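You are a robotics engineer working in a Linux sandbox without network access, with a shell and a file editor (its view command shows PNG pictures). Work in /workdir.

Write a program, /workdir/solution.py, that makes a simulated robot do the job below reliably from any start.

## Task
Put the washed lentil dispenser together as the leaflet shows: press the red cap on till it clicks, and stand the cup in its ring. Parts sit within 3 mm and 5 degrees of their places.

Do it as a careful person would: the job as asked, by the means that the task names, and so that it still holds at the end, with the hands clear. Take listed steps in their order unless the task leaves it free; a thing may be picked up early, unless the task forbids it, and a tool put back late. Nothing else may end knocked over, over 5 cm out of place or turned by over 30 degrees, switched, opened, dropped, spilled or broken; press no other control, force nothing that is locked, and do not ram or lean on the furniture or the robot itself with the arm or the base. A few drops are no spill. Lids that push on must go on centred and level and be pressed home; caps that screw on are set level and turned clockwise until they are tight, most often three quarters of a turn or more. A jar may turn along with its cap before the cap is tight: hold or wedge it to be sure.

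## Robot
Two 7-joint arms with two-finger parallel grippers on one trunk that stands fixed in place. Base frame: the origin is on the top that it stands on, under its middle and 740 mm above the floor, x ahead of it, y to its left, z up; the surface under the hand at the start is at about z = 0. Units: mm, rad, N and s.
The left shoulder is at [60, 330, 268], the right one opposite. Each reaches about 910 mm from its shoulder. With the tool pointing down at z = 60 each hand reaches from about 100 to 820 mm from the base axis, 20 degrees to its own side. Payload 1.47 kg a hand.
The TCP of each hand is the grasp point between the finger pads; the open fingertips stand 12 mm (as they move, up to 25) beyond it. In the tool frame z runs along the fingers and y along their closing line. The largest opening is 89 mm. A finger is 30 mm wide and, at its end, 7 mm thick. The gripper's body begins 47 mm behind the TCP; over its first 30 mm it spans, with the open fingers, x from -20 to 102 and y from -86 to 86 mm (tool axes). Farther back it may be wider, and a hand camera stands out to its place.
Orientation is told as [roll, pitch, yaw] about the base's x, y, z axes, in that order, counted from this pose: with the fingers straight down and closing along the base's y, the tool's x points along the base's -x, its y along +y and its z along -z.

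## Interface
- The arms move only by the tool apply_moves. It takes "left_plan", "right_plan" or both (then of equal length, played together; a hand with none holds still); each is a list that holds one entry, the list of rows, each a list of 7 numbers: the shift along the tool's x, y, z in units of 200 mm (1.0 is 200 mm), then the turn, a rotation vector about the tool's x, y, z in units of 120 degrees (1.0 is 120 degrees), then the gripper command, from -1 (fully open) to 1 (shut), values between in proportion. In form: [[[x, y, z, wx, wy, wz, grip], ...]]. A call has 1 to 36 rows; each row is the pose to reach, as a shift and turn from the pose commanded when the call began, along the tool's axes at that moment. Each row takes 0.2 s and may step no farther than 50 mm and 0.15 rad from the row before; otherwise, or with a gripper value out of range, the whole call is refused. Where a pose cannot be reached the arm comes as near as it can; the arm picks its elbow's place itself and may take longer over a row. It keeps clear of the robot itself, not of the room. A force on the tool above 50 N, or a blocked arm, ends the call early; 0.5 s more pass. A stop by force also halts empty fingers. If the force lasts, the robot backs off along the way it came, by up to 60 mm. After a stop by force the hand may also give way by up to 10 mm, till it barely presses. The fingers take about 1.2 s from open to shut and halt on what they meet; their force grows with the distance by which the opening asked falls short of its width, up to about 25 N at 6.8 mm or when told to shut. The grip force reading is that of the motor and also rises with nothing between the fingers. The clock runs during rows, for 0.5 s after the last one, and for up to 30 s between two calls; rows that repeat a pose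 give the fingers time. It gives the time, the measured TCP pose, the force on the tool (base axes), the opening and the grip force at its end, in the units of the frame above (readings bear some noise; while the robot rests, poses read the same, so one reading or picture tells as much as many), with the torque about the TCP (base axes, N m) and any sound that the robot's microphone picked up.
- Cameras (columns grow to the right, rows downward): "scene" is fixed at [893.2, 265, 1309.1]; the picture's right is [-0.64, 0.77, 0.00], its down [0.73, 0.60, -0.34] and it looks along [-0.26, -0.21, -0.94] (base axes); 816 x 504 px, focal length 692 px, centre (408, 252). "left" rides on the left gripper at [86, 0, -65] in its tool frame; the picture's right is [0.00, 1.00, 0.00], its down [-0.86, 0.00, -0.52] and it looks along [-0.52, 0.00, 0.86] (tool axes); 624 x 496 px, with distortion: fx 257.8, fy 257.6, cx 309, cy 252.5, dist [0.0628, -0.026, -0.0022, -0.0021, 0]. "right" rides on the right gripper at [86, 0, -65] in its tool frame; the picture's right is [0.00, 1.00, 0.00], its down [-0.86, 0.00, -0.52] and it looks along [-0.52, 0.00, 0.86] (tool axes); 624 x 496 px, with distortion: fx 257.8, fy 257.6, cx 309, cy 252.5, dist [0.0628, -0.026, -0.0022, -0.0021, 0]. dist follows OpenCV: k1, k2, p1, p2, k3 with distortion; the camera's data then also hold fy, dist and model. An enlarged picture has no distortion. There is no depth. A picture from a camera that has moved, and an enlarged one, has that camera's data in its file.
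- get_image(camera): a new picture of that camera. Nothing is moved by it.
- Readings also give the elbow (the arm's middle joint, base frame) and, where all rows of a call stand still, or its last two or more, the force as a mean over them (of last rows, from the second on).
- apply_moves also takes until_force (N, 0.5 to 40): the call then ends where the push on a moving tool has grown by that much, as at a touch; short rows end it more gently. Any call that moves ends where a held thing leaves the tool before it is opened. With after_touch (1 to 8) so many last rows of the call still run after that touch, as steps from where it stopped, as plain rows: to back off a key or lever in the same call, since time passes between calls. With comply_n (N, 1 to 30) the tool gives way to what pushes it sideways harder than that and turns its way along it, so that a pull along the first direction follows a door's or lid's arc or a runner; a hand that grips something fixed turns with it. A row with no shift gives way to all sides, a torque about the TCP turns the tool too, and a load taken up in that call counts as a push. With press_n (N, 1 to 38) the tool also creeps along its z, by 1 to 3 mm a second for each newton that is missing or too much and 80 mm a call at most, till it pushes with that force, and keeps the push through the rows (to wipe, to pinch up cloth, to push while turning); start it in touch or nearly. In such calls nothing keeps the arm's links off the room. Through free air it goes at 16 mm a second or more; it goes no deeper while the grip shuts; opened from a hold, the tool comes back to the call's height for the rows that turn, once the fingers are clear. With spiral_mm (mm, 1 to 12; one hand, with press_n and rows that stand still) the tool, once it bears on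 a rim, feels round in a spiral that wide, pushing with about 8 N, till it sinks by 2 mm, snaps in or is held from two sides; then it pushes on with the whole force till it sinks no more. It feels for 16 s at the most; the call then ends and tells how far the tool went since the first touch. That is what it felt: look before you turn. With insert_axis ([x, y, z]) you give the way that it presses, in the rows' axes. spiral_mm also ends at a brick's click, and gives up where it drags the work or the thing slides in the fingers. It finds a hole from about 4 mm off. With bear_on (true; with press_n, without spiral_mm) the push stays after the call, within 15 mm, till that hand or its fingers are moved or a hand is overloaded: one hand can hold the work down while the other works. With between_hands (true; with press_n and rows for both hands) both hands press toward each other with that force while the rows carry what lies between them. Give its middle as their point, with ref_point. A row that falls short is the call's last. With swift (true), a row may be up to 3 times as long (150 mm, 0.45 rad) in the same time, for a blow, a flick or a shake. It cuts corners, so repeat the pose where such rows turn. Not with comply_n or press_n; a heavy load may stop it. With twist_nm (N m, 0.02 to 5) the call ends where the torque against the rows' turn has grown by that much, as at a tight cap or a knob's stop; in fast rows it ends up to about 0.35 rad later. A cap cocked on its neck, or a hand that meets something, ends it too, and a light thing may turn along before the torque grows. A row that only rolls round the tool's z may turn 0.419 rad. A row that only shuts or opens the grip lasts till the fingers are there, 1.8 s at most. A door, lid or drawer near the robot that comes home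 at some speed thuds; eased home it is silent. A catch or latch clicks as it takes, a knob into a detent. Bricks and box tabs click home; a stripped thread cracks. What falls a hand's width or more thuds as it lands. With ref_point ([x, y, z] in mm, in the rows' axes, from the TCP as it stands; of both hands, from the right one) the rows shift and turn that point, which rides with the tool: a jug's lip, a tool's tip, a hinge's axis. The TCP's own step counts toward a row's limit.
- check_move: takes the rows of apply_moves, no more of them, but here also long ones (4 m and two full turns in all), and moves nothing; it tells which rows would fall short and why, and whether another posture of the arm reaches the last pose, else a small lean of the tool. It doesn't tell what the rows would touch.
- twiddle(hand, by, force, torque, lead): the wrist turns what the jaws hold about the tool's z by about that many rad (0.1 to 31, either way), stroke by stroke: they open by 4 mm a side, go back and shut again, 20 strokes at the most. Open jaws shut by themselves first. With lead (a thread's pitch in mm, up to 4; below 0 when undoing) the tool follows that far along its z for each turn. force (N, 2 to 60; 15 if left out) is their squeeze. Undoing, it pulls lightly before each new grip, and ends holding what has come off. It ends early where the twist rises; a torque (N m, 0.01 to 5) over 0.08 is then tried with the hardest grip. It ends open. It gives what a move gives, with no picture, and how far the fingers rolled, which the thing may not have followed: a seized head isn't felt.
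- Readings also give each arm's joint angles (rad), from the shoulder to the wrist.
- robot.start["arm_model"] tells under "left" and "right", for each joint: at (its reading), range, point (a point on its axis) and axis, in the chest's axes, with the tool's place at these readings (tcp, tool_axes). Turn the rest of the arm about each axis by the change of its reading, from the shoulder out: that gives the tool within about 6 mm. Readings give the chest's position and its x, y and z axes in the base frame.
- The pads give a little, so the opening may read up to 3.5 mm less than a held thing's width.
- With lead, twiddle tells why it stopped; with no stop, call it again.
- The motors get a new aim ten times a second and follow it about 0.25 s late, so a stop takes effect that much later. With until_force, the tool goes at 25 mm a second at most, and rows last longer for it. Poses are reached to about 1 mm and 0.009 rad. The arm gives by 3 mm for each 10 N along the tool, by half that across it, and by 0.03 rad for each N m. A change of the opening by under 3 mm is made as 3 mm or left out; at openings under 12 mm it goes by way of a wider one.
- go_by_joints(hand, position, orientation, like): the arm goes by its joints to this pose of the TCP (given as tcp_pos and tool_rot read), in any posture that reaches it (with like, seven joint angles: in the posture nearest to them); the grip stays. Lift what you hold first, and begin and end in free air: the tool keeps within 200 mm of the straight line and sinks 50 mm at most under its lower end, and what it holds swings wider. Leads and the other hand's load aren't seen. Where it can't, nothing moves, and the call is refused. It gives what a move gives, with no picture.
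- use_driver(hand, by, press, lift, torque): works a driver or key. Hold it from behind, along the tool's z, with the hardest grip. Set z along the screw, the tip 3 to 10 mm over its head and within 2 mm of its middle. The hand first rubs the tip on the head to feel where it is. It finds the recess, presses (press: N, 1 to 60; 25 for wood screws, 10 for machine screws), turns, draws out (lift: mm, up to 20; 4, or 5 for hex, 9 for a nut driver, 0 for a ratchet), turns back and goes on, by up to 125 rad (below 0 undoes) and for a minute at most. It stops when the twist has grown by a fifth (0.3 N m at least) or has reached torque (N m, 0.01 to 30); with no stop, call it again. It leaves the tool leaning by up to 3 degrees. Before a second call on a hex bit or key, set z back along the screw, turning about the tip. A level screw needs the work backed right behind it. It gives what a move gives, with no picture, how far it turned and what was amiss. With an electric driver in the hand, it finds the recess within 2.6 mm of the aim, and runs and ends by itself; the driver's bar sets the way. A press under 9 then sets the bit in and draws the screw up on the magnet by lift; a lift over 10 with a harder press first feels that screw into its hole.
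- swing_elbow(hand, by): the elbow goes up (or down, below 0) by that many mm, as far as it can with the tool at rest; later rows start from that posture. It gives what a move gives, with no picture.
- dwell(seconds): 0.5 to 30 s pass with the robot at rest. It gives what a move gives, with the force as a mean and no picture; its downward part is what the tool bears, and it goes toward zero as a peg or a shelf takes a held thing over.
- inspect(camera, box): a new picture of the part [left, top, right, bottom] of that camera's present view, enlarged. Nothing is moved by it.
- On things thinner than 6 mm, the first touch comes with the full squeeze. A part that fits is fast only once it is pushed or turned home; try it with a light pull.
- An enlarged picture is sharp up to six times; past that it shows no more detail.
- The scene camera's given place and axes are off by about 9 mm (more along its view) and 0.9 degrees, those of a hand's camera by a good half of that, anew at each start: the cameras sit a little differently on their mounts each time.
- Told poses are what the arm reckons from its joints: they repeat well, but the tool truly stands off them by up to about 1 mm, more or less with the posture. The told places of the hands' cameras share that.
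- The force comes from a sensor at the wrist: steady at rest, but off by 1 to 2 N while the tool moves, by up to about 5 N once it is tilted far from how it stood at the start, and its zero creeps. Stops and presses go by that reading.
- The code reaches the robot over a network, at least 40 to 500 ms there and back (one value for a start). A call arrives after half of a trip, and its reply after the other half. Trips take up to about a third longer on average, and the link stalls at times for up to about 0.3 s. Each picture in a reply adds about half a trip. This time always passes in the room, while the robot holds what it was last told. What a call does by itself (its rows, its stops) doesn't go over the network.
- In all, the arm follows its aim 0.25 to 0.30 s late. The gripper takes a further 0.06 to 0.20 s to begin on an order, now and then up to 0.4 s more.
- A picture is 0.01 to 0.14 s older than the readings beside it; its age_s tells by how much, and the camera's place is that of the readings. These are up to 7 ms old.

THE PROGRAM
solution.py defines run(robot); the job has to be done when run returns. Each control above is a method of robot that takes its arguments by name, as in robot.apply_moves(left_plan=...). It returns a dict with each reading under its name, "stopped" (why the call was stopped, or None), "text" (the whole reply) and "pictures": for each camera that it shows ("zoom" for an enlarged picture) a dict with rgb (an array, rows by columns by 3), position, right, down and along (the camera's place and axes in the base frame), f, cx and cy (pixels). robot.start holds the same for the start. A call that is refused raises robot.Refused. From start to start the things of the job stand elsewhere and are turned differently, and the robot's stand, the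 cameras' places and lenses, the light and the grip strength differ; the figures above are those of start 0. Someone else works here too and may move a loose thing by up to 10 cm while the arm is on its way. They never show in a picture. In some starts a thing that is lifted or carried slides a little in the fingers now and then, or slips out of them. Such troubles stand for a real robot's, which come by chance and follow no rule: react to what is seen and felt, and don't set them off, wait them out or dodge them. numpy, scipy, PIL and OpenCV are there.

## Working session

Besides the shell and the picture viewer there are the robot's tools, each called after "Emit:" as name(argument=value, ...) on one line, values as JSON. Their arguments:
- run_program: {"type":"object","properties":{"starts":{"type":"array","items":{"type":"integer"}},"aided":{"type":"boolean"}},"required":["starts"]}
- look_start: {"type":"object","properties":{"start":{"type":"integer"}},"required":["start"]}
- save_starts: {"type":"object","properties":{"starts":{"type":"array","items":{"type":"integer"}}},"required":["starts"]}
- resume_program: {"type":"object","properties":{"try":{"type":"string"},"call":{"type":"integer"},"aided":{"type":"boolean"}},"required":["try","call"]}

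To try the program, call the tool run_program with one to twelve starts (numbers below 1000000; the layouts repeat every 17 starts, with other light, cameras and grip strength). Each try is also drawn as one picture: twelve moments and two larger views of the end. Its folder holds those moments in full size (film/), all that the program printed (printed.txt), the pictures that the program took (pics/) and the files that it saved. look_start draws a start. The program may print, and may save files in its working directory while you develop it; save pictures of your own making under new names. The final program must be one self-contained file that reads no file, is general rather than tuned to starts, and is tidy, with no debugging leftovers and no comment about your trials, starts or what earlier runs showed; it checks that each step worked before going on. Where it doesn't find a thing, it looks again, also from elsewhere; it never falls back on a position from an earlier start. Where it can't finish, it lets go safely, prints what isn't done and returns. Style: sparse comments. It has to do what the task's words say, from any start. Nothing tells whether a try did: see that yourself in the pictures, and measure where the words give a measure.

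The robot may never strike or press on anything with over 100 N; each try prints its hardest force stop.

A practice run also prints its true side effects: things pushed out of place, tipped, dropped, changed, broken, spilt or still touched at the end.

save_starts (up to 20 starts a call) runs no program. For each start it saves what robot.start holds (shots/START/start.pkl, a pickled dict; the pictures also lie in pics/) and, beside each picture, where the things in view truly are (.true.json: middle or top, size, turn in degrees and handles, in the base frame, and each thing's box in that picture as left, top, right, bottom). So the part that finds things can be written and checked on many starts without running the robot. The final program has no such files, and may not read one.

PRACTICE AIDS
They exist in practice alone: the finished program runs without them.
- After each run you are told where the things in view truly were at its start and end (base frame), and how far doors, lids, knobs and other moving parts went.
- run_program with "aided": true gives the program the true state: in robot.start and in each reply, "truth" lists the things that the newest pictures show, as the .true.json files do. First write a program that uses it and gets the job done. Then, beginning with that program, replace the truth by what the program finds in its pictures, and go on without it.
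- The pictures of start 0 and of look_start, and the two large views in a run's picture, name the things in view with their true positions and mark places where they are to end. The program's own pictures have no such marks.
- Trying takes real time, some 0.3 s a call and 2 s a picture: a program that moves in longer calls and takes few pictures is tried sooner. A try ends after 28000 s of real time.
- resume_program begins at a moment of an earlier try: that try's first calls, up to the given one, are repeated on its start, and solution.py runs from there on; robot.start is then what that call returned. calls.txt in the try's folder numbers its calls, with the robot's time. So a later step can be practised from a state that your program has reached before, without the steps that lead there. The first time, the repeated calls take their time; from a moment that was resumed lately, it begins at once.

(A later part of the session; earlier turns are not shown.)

```bash
cd /workdir; sed -n 1,700p solution.py
```

```text
"""Assembles the lentil dispenser: parts are found by matching edge models to hand-camera pictures."""
from collections import Counter, namedtuple
from contextlib import suppress
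from functools import cache
from itertools import product

import cv2
import numpy as np
from scipy.ndimage import median_filter
from scipy.optimize import least_squares
from scipy.sparse.csgraph import dijkstra
from scipy.spatial import ConvexHull
from scipy.spatial.transform import Rotation

# ---------------------------------------------------------------- geometry

X, Y, Z = np.eye(3)
DOWN = np.diag([-1.0, 1.0, -1.0, 1.0])
RNG = np.random.default_rng(1)


class Setback(Exception):
    """A step did not go as planned."""


class Fumbled(Setback):
    """The part in the hand has to be set down and taken anew."""


class NoWay(Fumbled):
    """An arm cannot go where it is wanted."""


class Missing(Setback):
    """A thing is not where it was thought to be."""

    def __init__(self, name, how="is not where it should be"):
        super().__init__(f"the {name} {how}")
        self.name = name


FAULTS = (Setback, ValueError, cv2.error)


def norm(v):
    return np.linalg.norm(v, axis=-1)


def unit(v):
    v = np.asarray(v, float)
    return v / (norm(v)[..., None] + 1e-12)


def pose(p=(0, 0, 0), R=np.eye(3)):
    T = np.eye(4)
    T[:3, 3], T[:3, :3] = p, R
    return T


def at(x=0.0, y=0.0, z=0.0):
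    return pose((x, y, z))


def rot(w):
    return cv2.Rodrigues(np.asarray(w, float))[0]


def turn(axis, degrees):
    return pose(R=rot(unit(axis) * np.radians(degrees)))


def rotvec(R):
    return Rotation.from_matrix(R).as_rotvec()


def inv(T):
    return np.linalg.inv(T)


def apply(T, points):
    points = np.asarray(points, float)
    if points.ndim == 1:
        return T[..., :3, :3] @ points + T[..., :3, 3]
    return points @ np.swapaxes(T[..., :3, :3], -1, -2) + T[..., None, :3, 3]


def nudged(T, step):
    """T after a shift and a turn about its own origin, both along the outer axes."""
    return pose(T[:3, 3] + step[:3], rot(step[3:]) @ T[:3, :3])


def difference(A, B):
    return np.r_[B[:3, 3] - A[:3, 3], rotvec(B[:3, :3] @ A[:3, :3].T)]


def apart(A, B):
    """Distance in mm and angle in degrees between two poses."""
    step = difference(A, B)
    return norm(step[:3]), np.degrees(norm(step[3:]))


def near(A, B, mm, degrees):
    distance, angle = apart(A, B)
    return distance <= mm and angle <= degrees


def between(A, B, mm, radians=0.1):
    """Poses from A (left out) to B in steps no larger than the given ones."""
    step = difference(A, B)
    count = int(max(1, np.ceil(norm(step[:3]) / mm - 1e-6), np.ceil(norm(step[3:]) / radians)))
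    return [nudged(A, step * k / count) for k in range(1, count + 1)]


def heading(v):
    return np.degrees(np.arctan2(v[1], v[0]))


def angle(a, b):
    return np.degrees(np.arccos(np.clip(unit(a) @ unit(b), -1, 1)))


def spins(axis, count):
    return [turn(axis, 360 * k / count) for k in range(count)]


# ---------------------------------------------------------------- shapes

def rect(x0, x1, y0, y1, z):
    return np.array([(x0, y0, z), (x1, y0, z), (x1, y1, z), (x0, y1, z)], float)


def square(a, b, z):
    return rect(-a, a, -b, b, z)


def circle(centre, axis, radius, count):
    u = unit(np.cross(axis, (0.3, 0.5, 0.8)))
    turns = np.arange(count)[:, None] * 2 * np.pi / count
    return np.asarray(centre) + radius * (u * np.cos(turns) + np.cross(axis, u) * np.sin(turns))


class Shape:
    """Edge samples to match in pictures, and convex solids that hide them and can be hit."""

    def __init__(self, pitch=3.0, clear=False):
        self.pitch, self.clear = pitch, clear
        self.samples = np.zeros((0, 7))
        self.corners = np.zeros((0, 3))
        self.solids, self.bounds = [], []

    def line(self, a, b, radius=0.0):
        a, b = np.asarray(a, float), np.asarray(b, float)
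        count = max(2, round(norm(b - a) / self.pitch))
        points = np.linspace(a, b, count + 2)[1:-1]
        self.samples = np.r_[self.samples, np.c_[points, [[*unit(b - a), radius]] * count]]

    def loop(self, *outlines):
        for corners in outlines:
            for k in range(len(corners)):
                self.line(corners[k - 1], corners[k])

    def rounded(self, corners, radius):
        for k, side in product(range(len(corners)), (-1, 1)):
            self.line(corners[k - 1], corners[k], side * radius)

    def join(self, A, B):
        for a, b in zip(A, B):
            self.line(a, b)

    def ring(self, centre, axis, radius):
        points = circle(centre, axis, radius, max(10, round(6.3 * radius / self.pitch)))
        along = unit(np.cross(axis, points - centre))
        self.samples = np.r_[self.samples, np.c_[points, along, np.zeros(len(points))]]

    def solid(self, *outlines):
        points = np.concatenate(outlines)
        self.solids.append(np.unique(ConvexHull(points).equations.round(4), axis=0))
        self.bounds.append((points.min(0), points.max(0)))
        self.corners = np.r_[self.corners, points]
        self.low, self.high = self.corners.min(0), self.corners.max(0)
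        self.centre = (self.low + self.high) / 2
        self.radius = norm(self.corners - self.centre).max()

    def block(self, x0, x1, y0, y1, z0, z1):
        self.solid(rect(x0, x1, y0, y1, z0), rect(x0, x1, y0, y1, z1))

    def box(self, x0, x1, y0, y1, z0, z1):
        low, high = rect(x0, x1, y0, y1, z0), rect(x0, x1, y0, y1, z1)
        self.loop(low, high)
        self.join(low, high)
        self.solid(low, high)

    def walls(self, *outlines):
        for k in range(len(outlines[0])):
            self.solid(*[corners[[k - 1, k]] for corners in outlines])

    def rod(self, a, b, radius, ends=(0, 0)):
        """A cylinder from a to b with chamfered ends."""
        axis = unit(np.subtract(b, a))
        start, stop = a + axis * ends[0], b - axis * ends[1]
        self.line(start, stop, radius)
        self.line(start, stop, -radius)
        rims = {(*start, radius), (*stop, radius), (*a, radius - ends[0]), (*b, radius - ends[1])}
        for rim in sorted(rims):
            self.ring(rim[:3], axis, rim[3])
        self.solid(*[circle(rim[:3], axis, rim[3], 14) for rim in rims])

    def outline(self, eye, every=1):
        """Edge points, their directions and their visibility, as seen from one or many eyes."""
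        points, along, r = np.split(self.samples[::every], [3, 6], axis=1)
        out = eye[..., None, :] - points
        out = out - along * (out * along).sum(-1, keepdims=True)
        share = np.minimum(np.abs(r) / norm(out)[..., None], 0.99)
        points = points + r * np.cross(along, unit(out)) * np.sqrt(1 - share ** 2) + np.abs(r) * share * unit(out)
        return points, along, ~self.hides(points, eye)

    def hides(self, points, eye, grown=-0.3):
        hidden = np.zeros(points.shape[:-1], bool)
        for planes in [] if self.clear else self.solids:
            height = points @ planes[:, :3].T + planes[:, 3] - grown
            slope = (eye[..., None, :] - points) @ planes[:, :3].T + 1e-9
            crossing = -height / slope
            hidden |= np.where(slope < 0, crossing, 0).max(-1).clip(0) < np.where(slope > 0, crossing, 1).min(-1)
        return hidden

    def beyond(self, points):
        """Distance from the box round the whole shape."""
        return norm(points - points.clip(self.low, self.high))

    def distance(self, points):
        least = np.inf
        for planes, (low, high) in zip(self.solids, self.bounds):
            height = (points @ planes[:, :3].T + planes[:, 3]).max(-1)
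            outside = norm(points - points.clip(low, high))
            least = np.minimum(least, np.where(outside > 0, np.maximum(outside, height), height))
        return least


def stand_shape():
    s = Shape(4)
    s.rounded(square(66.5, 89, 3.5), 3.5)
    s.rounded(square(66.5, 89, 9.5), 3.5)
    s.solid(square(68, 90.5, 0), square(70, 92.5, 3.5), square(70, 92.5, 9.5), square(68, 90.5, 13))
    shelf = [rect(-36, 36, -37.4, 80.7, z) for z in (97.4, 102.6)]
    hole = [rect(-23.7, 23.7, -22, 27.4, z) for z in (97.4, 102.6)]
    s.loop(*shelf, *hole)
    s.walls(*shelf, *hole)
    s.box(-19.5, 19.5, 62, 80.3, 13, 97.4)
    for k in (-1, 1):
        rail = [np.array([(47 * k, -66, z), (47 * k, 46.8, z), (41.8 * k, 46.8, z), (41.8 * k, -50, z)])
                for z in (13, 20.5)]
        s.loop(rail[1])
        s.solid(*rail)
    s.box(-41.8, 41.8, 43.5, 46.8, 13, 20.5)
    return s


def tray_shape():
    s = Shape()
    s.rounded(rect(-39.5, 39.5, -46.6, 50.5, 9.7), 0.9)
    s.rounded(rect(-39.7, 39.7, -46.7, 50.7, 1), 0.9)
    s.walls(*[rect(-39.5 - e, 39.5 + e, -46.6 - e, 50.5 + e, z) for e in (-1, 1) for z in (0, 10)])
    s.block(-40.5, 40.5, -47.5, 51.5, 0, 2)
    s.ring((0, 11.5, 7), Z, 30.7)
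    s.ring((0, 11.5, 7), Z, 28.3)
    s.box(-15.7, 15.7, -51.7, -48.8, 0.5, 21.3)
    return s


def housing_shape():
    s = Shape()
    low, high, inner = square(27, 35, 14), square(27, 35, 80), square(23.6, 31.6, 80)
    s.loop(low, high, inner)
    s.join(low, high)
    s.walls(low, high, inner, square(23.7, 31.7, 14))
    spigot = [square(16.6, 16.6, 0), square(23.3, 23.3, 9), square(23.3, 23.3, 14)]
    s.loop(*spigot[:2])
    s.solid(*spigot)
    for k in (-1, 1):
        s.ring((27 * k, 0, 48.2), X, 5.3)
    return s


def wheel_shape():
    s = Shape(2)
    s.rod(-23 * X, 23 * X, 6.9)
    for k in (-1, 1):
        s.loop(square(3.9, 3.9, 23 * k)[:, ::-1])
        s.box(-18.5, 18.5, -1.3, 1.3, 7 * k, 28 * k)
        s.box(-18.5, 18.5, 7 * k, 28 * k, -1.3, 1.3)
    return s


def axle_shape():
    s = Shape(2)
    s.rod(0 * X, 22 * X, 19, (2, 2))
    s.rod(-3 * X, 0 * X, 5)
    shaft = [square(a, a, x)[:, ::-1] for a, x in ((3.6, -3), (3.6, -50.5), (2.4, -55.4))]
    s.join(*shaft[:2])
    s.join(*shaft[1:])
    s.solid(*shaft)
    s.rod(-66.4 * X, -55.4 * X, 2.8, (1, 0))
    return s


def cap_shape():
    s = Shape(1.2)
    s.rod(-18 * X, 0 * X, 11, (2, 0))
    s.ring(0 * X, X, 3)
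    return s


def hopper_shape():
    s = Shape(clear=True)
    levels = [square(30.2, 38.5, 0), square(30.2, 38.5, 10.5), square(41.9, 41.9, 37), square(41.9, 41.9, 92)]
    inner = square(39.3, 39.3, 92)
    s.loop(levels[0], levels[3], inner, square(23.5, 31.6, 10.5))
    s.join(*levels[2:])
    s.join(*levels[1:3])
    s.walls(*levels[2:], inner, square(39.3, 39.3, 37))
    s.solid(*levels[:3])
    return s


def sieve_shape():
    s = Shape()
    flange, inner = [square(44, 44, z) for z in (18, 21)], square(35.2, 35.2, 21)
    s.loop(*flange, inner, square(37.5, 37.5, 0))
    s.walls(*flange, inner, square(35.2, 35.2, 18))
    s.walls(*[square(a, a, z) for a in (35.2, 37.5) for z in (0, 18)])
    for x in np.linspace(-26.4, 26.4, 7):
        for k in (-1, 1):
            s.line((x + 2 * k, -35, 3), (x + 2 * k, 35, 3))
    s.block(-35, 35, -35, 35, 0, 3)
    return s


def lid_shape():
    s = Shape()
    s.rounded(square(43.6, 43.6, 7.4), 1.4)
    s.rounded(square(43.6, 43.6, 8.6), 1.4)
    s.solid(square(44.3, 44.3, 6), square(45, 45, 8), square(44.3, 44.3, 10))
    s.block(-34, 34, -34, 34, 0, 6)
    s.pitch = 1.5
    s.rod(10 * Z, 30 * Z, 12, (0, 2))
    return s


def cup_shape():
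    s = Shape(2.5)
    s.rod(0 * Z, 50 * Z, 25)
    s.ring(50 * Z, Z, 21.9)
    s.box(-2.2, 2.2, -75, -25, 28, 49)
    return s


def board_shape():
    s = Shape(8)
    s.loop(square(135, 140, 8.7))
    s.block(-135, 135, -140, 140, 0, 9)
    return s


def leaflet_shape():
    s = Shape(10)
    face = np.array([(-210, -96, 2), (210, -96, 2), (210, 46, 264), (-210, 46, 264)])
    s.loop(face)
    s.solid(face, face + 4 * Y)
    s.solid(face, square(210, 97, 0))
    return s


def basket_shape():
    s = Shape(8)
    for (a, b), k in product(((110, 145), (104, 139)), (-1, 1)):
        s.line((k * a, -115, 89), (k * a, 115, 89))
        s.line((-80, k * b, 89), (80, k * b, 89))
    s.walls(*[square(a, b, z) for a, b in ((110, 145), (104, 139)) for z in (0, 90)])
    s.block(-104, 104, -139, 139, 0, 85)
    return s


def blocks_shape(*blocks):
    s = Shape()
    for block in blocks:
        s.block(*block)
    return s


SHAPES = {
    "stand": stand_shape(), "tray": tray_shape(), "housing": housing_shape(), "wheel": wheel_shape(),
    "axle": axle_shape(), "cap": cap_shape(), "hopper": hopper_shape(), "sieve": sieve_shape(),
    "lid": lid_shape(), "cup": cup_shape(), "leaflet": leaflet_shape(), "basket": basket_shape(),
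    "left board": board_shape(), "right board": board_shape(),
    "wheel rest": blocks_shape((19, 24, -13, 13, -31, 0), (-24, -19, -13, 13, -31, 0)),
    "axle rest": blocks_shape((2, 20, -22, 22, -19, -11), (-45, -35, -9, 9, -19, 2)),
    "cap rest": blocks_shape((-17, -1, -16.5, 16.5, -11, -3.3)),
    "room": blocks_shape((-400, 450, 640, 900, 0, 600), (90, 330, 555, 900, 0, 450), (-200, 40, -70, 70, 0, 900),
                         (-400, 900, -1200, -820, 0, 600)),
    "unseen": blocks_shape((100, 800, -800, 640, 0, 115), (110, 200, -260, 260, 0, 270)),
}

# How a thing is searched for: its colour, the width and height of that patch, how far the patch may lie from its
# middle, its usual and its upset attitudes, the yaws that look different, its tilt on a board's edge, and the
# match quality that leaves no doubt.
Kind = namedtuple("Kind", "colour patch height span usual upset yaws tip sure", defaults=[0.42])
LEVEL, OVER = np.eye(4), turn(X, 180)
KINDS = {
    "stand": Kind("green", 170, 13, 70, [LEVEL], [], 360, 0),
    "leaflet": Kind("white", 300, 130, 110, [turn(Z, 50)], [], 80, 0),
    "basket": Kind("green", 130, 60, 110, [LEVEL], [], 180, 0),
    "sieve": Kind("orange", 85, 22, 24, [LEVEL], [OVER, turn(X, 95), turn(Y, 95)], 180, 8, 0.55),
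    "wheel": Kind("orange", 45, 38, 15, [turn(X, a) for a in range(-30, 60, 15)], [turn(Y, 90)], 180, 0),
    "cup": Kind("blue", 55, 35, 42, [LEVEL], [turn(Y, 90), turn(Y, -90), turn(X, -90), turn(X, 40), OVER], 360, 15),
    "cap": Kind("red", 20, 18, 10, [LEVEL], [turn(Y, 90), turn(Y, -90)], 360, 0),
    "tray": Kind("black", 90, 14, 26, [LEVEL], [], 360, 6),
    "lid": Kind("white", 90, 15, 30, [LEVEL], [turn(X, 155), turn(X + Y, 160)], 90, 8),
    "housing": Kind("white", 75, 70, 42, [LEVEL], [turn(X, 90), turn(Y, 90), OVER], 180, 8, 0.47),
    "axle": Kind("black", 30, 30, 44, [LEVEL, turn(Y, -14)], [turn(Y, 90)], 360, 0),
    "hopper": Kind("clear", 85, 75, 40, [LEVEL], [turn(X, 90), turn(Y, 90), OVER], 180, 11, 0.33),
    "left board": Kind("grey", 270, 9, 70, [LEVEL], [], 180, 0, 0.3),
    "right board": Kind("grey", 270, 9, 70, [LEVEL], [], 180, 0, 0.3),
}

# Each part, in the leaflet's order: what it sits on, where, and the turns that leave it the same.
Seat = namedtuple("Seat", "mate T turns")
SEATS = {
    "tray": Seat("stand", at(0, -8.5, 14), [LEVEL]),
    "housing": Seat("stand", at(0, 2.7, 89), spins(Z, 2)),
    "wheel": Seat("housing", at(z=48), [a @ b for a, b in product(spins(X, 4), spins(Z, 2))]),
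    "axle": Seat("housing", at(27.3, 0, 48), spins(X, 4)),
    "cap": Seat("housing", at(-28, 0, 48), spins(X, 24)),
    "hopper": Seat("housing", at(z=70), spins(Z, 2)),
    "sieve": Seat("hopper", at(z=74), spins(Z, 2)),
    "lid": Seat("sieve", at(z=15), spins(Z, 4)),
    "cup": Seat("stand", at(0, 2.7, 18), [LEVEL]),
}

# The tray swivels in the grip, so it is led in with its far end tipped down on the base.
TIPPED = at(0, -50, 18) @ turn(X, -5) @ at(0, 50, -18)

# Ways in: the part's offsets from its seat, ending where it is lined up and about to enter.
WAYS_IN = {
    "tray": [[(0, -run, 130), (0, -run, 14)] for run in (110, 95)]
    + [[(x, y, 130), (x, y, 22), (0, y, 22)] for x in (-90, 90) for y in (-60, -25)],
    "housing": [[(0, 0, 65), (0, 0, 20)]],
    "wheel": [[(0, 0, 95), (0, 0, 63)]],
    "axle": [[(76, 0, 60), (76, 0, 0)]],
    "cap": [[(-22, 0, 60), (-22, 0, 0)]],
    "hopper": [[(0, 0, 55), (0, 0, 16)]],
    "sieve": [[(0, 0, 65), (0, 0, 25)]],
    "lid": [[(0, 0, 60), (0, 0, 14)]],
    "cup": [[(x, y, 130), (x, y, 14), (0, 0, 14)] for x, y in ((90, 0), (-90, 0), (75, -35), (-75, -35))],
}


# ---------------------------------------------------------------- pictures

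def camera_pose(picture):
    axes = np.array([picture["right"], picture["down"], picture["along"]], float).T
    return pose(picture["position"], rot(rotvec(axes)))


def behind(balls, points, eye):
    """Which of the points the balls hide from the eye."""
    to_balls = balls[:, :3] - eye
    edge = np.sqrt(np.maximum(norm(to_balls) ** 2 - (balls[:, 3] + 1.2) ** 2, 0))
    return ((unit(points - eye) @ to_balls.T > edge) & (norm(points - eye)[..., None] > edge)).any(-1)


class View:
    """A pinhole picture and the place of its camera."""

    def __init__(self, picture, correction, hand):
        self.told = camera_pose(picture)
        self.T = self.told @ correction
        self.f, self.middle = picture["f"], np.array([picture["cx"], picture["cy"]])
        self.rgb = np.asarray(picture["rgb"], np.float32)[..., :3] / 255
        self.smooth = cv2.GaussianBlur(np.sqrt(self.rgb), (0, 0), 0.8)
        self.size = np.array(self.rgb.shape[1::-1])
        self.hand = hand

    @property
    def eye(self):
        return self.T[:3, 3]

    def project(self, points):
        local = (points - self.eye) @ self.T[:3, :3]
        return self.f * local[..., :2] / np.maximum(local[..., 2:], 1) + self.middle

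    def scale(self, points):
        """Pixels per mm."""
        return self.f / np.maximum((points - self.eye) @ self.T[:3, 2], 1)

    def shows(self, points):
        pixels = self.project(points)
        inside = ((pixels > 2) & (pixels < self.size - 3)).all(-1)
        return inside & ~behind(self.hand, points, self.eye)

    def edges(self, points, along, reach):
        """The three clearest edges across each point: offsets in mm, weights, and the way an offset is measured."""
        pixels, scale = self.project(points), self.scale(points)
        tangent = self.project(points + 0.1 * along) - pixels
        usable = norm(tangent) > 0.02 * scale
        tangent = unit(tangent)
        normal = tangent[:, ::-1] * (1, -1)
        stride = max(0.6, np.median(scale) * reach / 40)
        count = int(reach * np.median(scale) / stride) + 3
        steps = stride * np.arange(-count, count + 1)
        profile = 0
        for slide in np.linspace(-1, 1, 5) * np.clip(np.median(scale), 1.5, 5):
            spots = np.float32(pixels[:, None] + normal[:, None] * steps[:, None] + tangent[:, None] * slide)
            profile = profile + cv2.remap(self.smooth, spots, None, cv2.INTER_LINEAR, borderMode=cv2.BORDER_REPLICATE)
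        slope = norm(profile[:, 2:] - profile[:, :-2]) / 10
        before, here, after = slope[:, :-2], slope[:, 1:-1], slope[:, 2:]
        peaks = np.where((here > before) & (here >= after), here, 0)
        offsets = steps[2:-2] + 0.5 * stride * (before - after) / np.minimum(before - 2 * here + after, -1e-9)
        peaks = np.clip(peaks - 1.5 * np.percentile(slope, 30, axis=1, keepdims=True) - 0.001, 0, None)
        weights = peaks / (peaks + 0.006) * usable[:, None]
        best = np.argsort(-weights / (1 + (steps[2:-2] / steps[-1]) ** 2), axis=1)[:, :3]
        lean = (normal * (pixels - self.middle)).sum(1) / self.f
        return (np.take_along_axis(offsets, best, 1) / scale[:, None], np.take_along_axis(weights, best, 1),
                np.c_[normal, -lean] @ self.T[:3, :3].T)

    def edge_maps(self, point, radius, step):
        """Edge strength round a point for each of eight directions, spread by the search step."""
        scale = self.scale(point)
        shrink = min(1.0, 3 / (step * scale))
        middle, half = self.project(point), 1.2 * radius * scale
        low = np.clip(middle - half, 0, self.size - 12).astype(int)
        high = np.clip(middle + half, low + 12, self.size).astype(int)
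        crop = self.smooth[low[1]:high[1], low[0]:high[0]]
        crop = cv2.resize(crop, None, fx=shrink, fy=shrink, interpolation=cv2.INTER_AREA)
        gx, gy = (cv2.Sobel(crop, -1, k, 1 - k) / 8 for k in (1, 0))
        xx, yy, xy = (cv2.blur((a * b).sum(-1), (3, 3)) for a, b in ((gx, gx), (gy, gy), (gx, gy)))
        strength, direction = np.sqrt(np.hypot(xx - yy, 2 * xy)), np.arctan2(2 * xy, xx - yy) / 2
        strength = strength / (strength + 0.012)
        maps = []
        for k in range(8):
            fitting = np.float32(strength * np.cos(direction - k * np.pi / 8) ** 16)
            fitting = np.clip(fitting - 0.7 * cv2.GaussianBlur(fitting, (0, 0), 5), 0, None)
            maps.append(cv2.GaussianBlur(cv2.dilate(fitting, np.ones((3, 3))), (0, 0), 0.4 * step * scale * shrink))
        return np.array(maps), low, shrink

    def paint(self, colour):
        """How much each pixel looks like the colour; the table's wood sets the shade and the colour cast."""
        logs = np.log(cv2.GaussianBlur(self.rgb, (0, 0), 1.2) + 0.02)
        tones = np.stack([logs[..., 0] - logs[..., 1], logs[..., 2] - logs[..., 1], logs[..., 1]])
        wood = (np.abs(tones[0] - tones[1] - 0.65) < 0.3) & (tones[2] > np.median(tones[2]) - 0.3)
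        cast = np.median(tones[:, wood if wood.mean() > 0.05 else ~wood], axis=1) - (0.22, -0.44, 0)
        red, blue, light = tones - np.clip(cast, (-0.08, -0.08, -3), 0.08)[:, None, None]
        plain = ramp(np.abs(red), 0.3, 0.2) * ramp(np.abs(blue + 0.08), 0.27, 0.17)
        if colour == "clear":
            teal = np.float32(-0.85 * red - 0.52 * blue - 0.04) * ramp(logs[..., 0], -0.04, -0.1)
            ground = np.where((light > -0.8) & (np.abs(teal) < 0.12), teal, 0)
            coarse = cv2.resize(ground, None, fx=0.125, fy=0.125, interpolation=cv2.INTER_AREA)
            teal = teal - cv2.resize(median_filter(coarse, 21), tuple(self.size))
            return ramp(teal, 0.015, 0.05) * ramp(teal, 0.22, 0.15) * ramp(light, -0.8, -0.5)
        if colour == "white":
            ground = cv2.morphologyEx(np.float32(light), cv2.MORPH_OPEN, np.ones((15, 15)))
            return plain * np.maximum(ramp(light, 0.05, 0.3), ramp(light - ground, 0.15, 0.4) * ramp(light, -0.4, -0.1))
        return {
            "green": ramp(red, -0.12, -0.25) * ramp(blue, 0.15, 0.05),
            "blue": ramp(blue, 0.1, 0.25) * ramp(red, 0, -0.1),
            "orange": ramp(red, 0.35, 0.48) * ramp(blue + 0.5 * red, -0.05, -0.2),
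            "red": ramp(red, 0.45, 0.65) * ramp(blue + 0.5 * red, -0.05, 0.1),
            "black": plain * ramp(light, -0.6, -0.95),
            "grey": ramp(red - blue, 0.25, 0.15) * ramp(red, -0.25, -0.15) * ramp(light, -0.8, -0.5),
        }[colour]


def ramp(value, low, high):
    return np.clip((value - low) / (high - low), 0, 1)


def lookup(image, pixels):
    columns, rows = np.moveaxis(np.clip(pixels + 0.5, 0, np.array(image.shape[::-1]) - 1).astype(int), -1, 0)
    return image[rows, columns]


# ---------------------------------------------------------------- finding things

Match = namedtuple("Match", "T quality seen information")


def best(matches):
    return max(matches, key=lambda match: match.quality)


def edge_rows(name, T, views, covers, reach):
    """Edges near the model's visible ones, and how a small move of the model shifts it across them."""
    rows, shape = [], SHAPES[name]
    for view in views:
        points, along, visible = shape.outline(apply(inv(T), view.eye))
        points, along = apply(T, points), along @ T[:3, :3].T
        visible &= view.shows(points)
        for other, place in covers.items():
            if other != name:
                visible &= ~SHAPES[other].hides(apply(inv(place), points), apply(inv(place), view.eye), 0.3)
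        if visible.sum() > 5:
            points = points[visible]
            offsets, weights, across = view.edges(points, along[visible], reach)
            rows.append((offsets, weights, np.c_[across, np.cross(points - T[:3, 3], across)], 1 / view.scale(points)))
    return [np.concatenate(column) for column in zip(*rows)]


def fit(name, guess, views, covers, mm=3.0, degrees=4.0, axes=np.eye(3)):
    """The pose near the guess at which the model's edges lie best on those in the views."""
    spread = np.r_[np.ones(3) * mm, np.radians(np.ones(3) * degrees)]
    frame = np.kron(np.eye(2), axes)
    prior = frame @ np.diag(spread ** -2) @ frame.T
    wide = np.clip(1.5 * spread[:3].max() + spread[3:].max() * SHAPES[name].radius, 2.5, 25)
    T = guess
    for reach, starts in ((wide, 30), (max(2.5, wide / 3), 12), (2.0, 1)):
        rows = edge_rows(name, T, views, covers, reach)
        if not rows:
            return Match(guess, 0.0, 0, prior)
        offsets, weights, J, pixel = rows
        home, trust = difference(T, guess), np.minimum(1, 0.5 / pixel)
        steps = (RNG.normal(size=(starts, 6)) * spread * 0.7 * reach / wide) @ frame.T
        steps[0] = 0
        for width in np.geomspace(reach / 4, max(0.3, reach / 12), 8):
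            misses = offsets - (steps @ J.T)[..., None]
            likely = weights * np.exp(-0.5 * (misses / np.maximum(width, 0.7 * pixel)[:, None]) ** 2)
            shares = likely / (likely.sum(-1, keepdims=True) + 0.15) * weights * trust[:, None]
            information = (J.T * shares.sum(-1)[:, None]) @ J
            pull = (shares * misses).sum(-1) @ J + (home - steps) @ prior
            steps = steps + np.linalg.solve(information + prior, pull[..., None])[..., 0]
        support = likely.max(-1) @ trust
        k = np.argmax(0.3 * support - 0.5 * (((steps - home) @ prior) * (steps - home)).sum(1))
        T = nudged(T, steps[k])
    return Match(T, support[k] / trust.sum(), len(J) / len(SHAPES[name].samples), information[k])


def sweep(name, poses, spot, span, views, count=5):
    """The best few of these poses, each tried at all places round the spot."""
    shape = SHAPES[name]
    step = np.clip(shape.radius / 20, 1.2, 7)
    grid = np.arange(-span, span + step / 2, step)
    shifts = np.array([(x, y, 0) for x, y in product(grid, grid) if np.hypot(x, y) <= span])
    poses = at(*spot[:2]) @ poses
    middle = apply(poses, shape.centre).mean(0)
    scores = np.zeros((len(poses), len(shifts)), np.float32)
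    for view in views:
        maps, corner, shrink = view.edge_maps(middle, shape.radius + span, step)
        points, along, visible = shape.outline(apply(inv(poses), view.eye), len(shape.samples) // 130 + 1)
        points, along = apply(poses, points), along @ np.swapaxes(poses[:, :3, :3], 1, 2)
        pixels = view.project(points)
        tangent = view.project(points + 0.1 * along) - pixels
        bins = np.round(np.arctan2(tangent[..., 0], -tangent[..., 1]) * 8 / np.pi).astype(int) % 8
        moves = np.round((view.project(middle + shifts) - view.project(middle)) * shrink).astype(int)
        rim = np.abs(moves).max() + 1
        maps = np.pad(maps, ((0, 0), (2 * rim, 2 * rim), (2 * rim, 2 * rim)))
        _, height, width = maps.shape
        cells = np.clip((pixels - corner + 0.5) * shrink + 2 * rim, rim, (width - rim, height - rim)).astype(int)
        index = (bins * height + cells[..., 1]) * width + cells[..., 0]
        for k in range(len(poses)):
            scores[k] += maps.ravel()[index[k, visible[k], None] + moves @ (1, width)].mean(0)
    found = []
    for k in np.argsort(-scores.max(1))[:60]:
        T = pose(shifts[scores[k].argmax()]) @ poses[k]
        if len(found) < count and not any(near(T, other, 3 * step, 14) for other in found):
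            found.append(T)
    return found


def resting_poses(name, upset=False):
    """Poses round the origin in which the thing can lie, level or tipped on a board's edge."""
    shape, kind = SHAPES[name], KINDS[name]
    attitudes = kind.upset if upset else kind.usual
    yaw_step = np.clip(350 / shape.radius, 2, 12)
    poses = []
    for attitude in attitudes:
        yaws = np.arange(0, 360 if upset else kind.yaws, yaw_step)
        for tip in [np.eye(4)] + [turn(rot(Z * k * np.pi / 2) @ X, kind.tip) for k in range(4 if kind.tip else 0)]:
            T = tip @ attitude @ pose(-shape.centre)
            T = at(z=5 * (name in SEATS) - apply(T, shape.corners)[:, 2].min()) @ T
            poses += [turn(Z, yaw) @ T for yaw in yaws]
    return np.array(poses)


def colour_spots(name, views, places, count=3):
    """Free places on the table where the wide views show a patch of the thing's colour and size."""
    kind = KINDS[name]
    spots = np.stack(np.meshgrid(np.arange(60, 900, 4.0), np.arange(-800, 800, 4.0), [kind.height]), -1)[:, :, 0]
    total, seen = np.zeros((2, *spots.shape[:2]), np.float32)
    vivid = kind.colour in ("red", "orange", "blue")
    others = {other: place for other, place in places.items()
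              if other in KINDS and other != name and "board" not in other + name
              and (not vivid or other == "leaflet" or KINDS[other].colour == kind.colour)}
    for view in views:
        shown = view.shows(spots)
        for other, place in others.items():
            outline = cv2.convexHull(np.int32(view.project(apply(place, SHAPES[other].corners)).clip(-5000, 5000)))
            shown &= lookup(cv2.fillConvexPoly(np.zeros(view.size[::-1]), outline, 1), view.project(spots)) == 0
        total += lookup(view.paint(kind.colour), view.project(spots)) * shown
        seen += shown
    patch, size = np.where(seen > 0, total / np.maximum(seen, 1), 1), kind.patch / 8
    ground = cv2.morphologyEx(cv2.dilate(patch, np.ones((3, 3))), cv2.MORPH_OPEN, np.ones((int(size) * 2 + 21,) * 2))
    patch = (patch - ground).clip(0) * (seen > 0) * (spots[..., 0] < 780)
```

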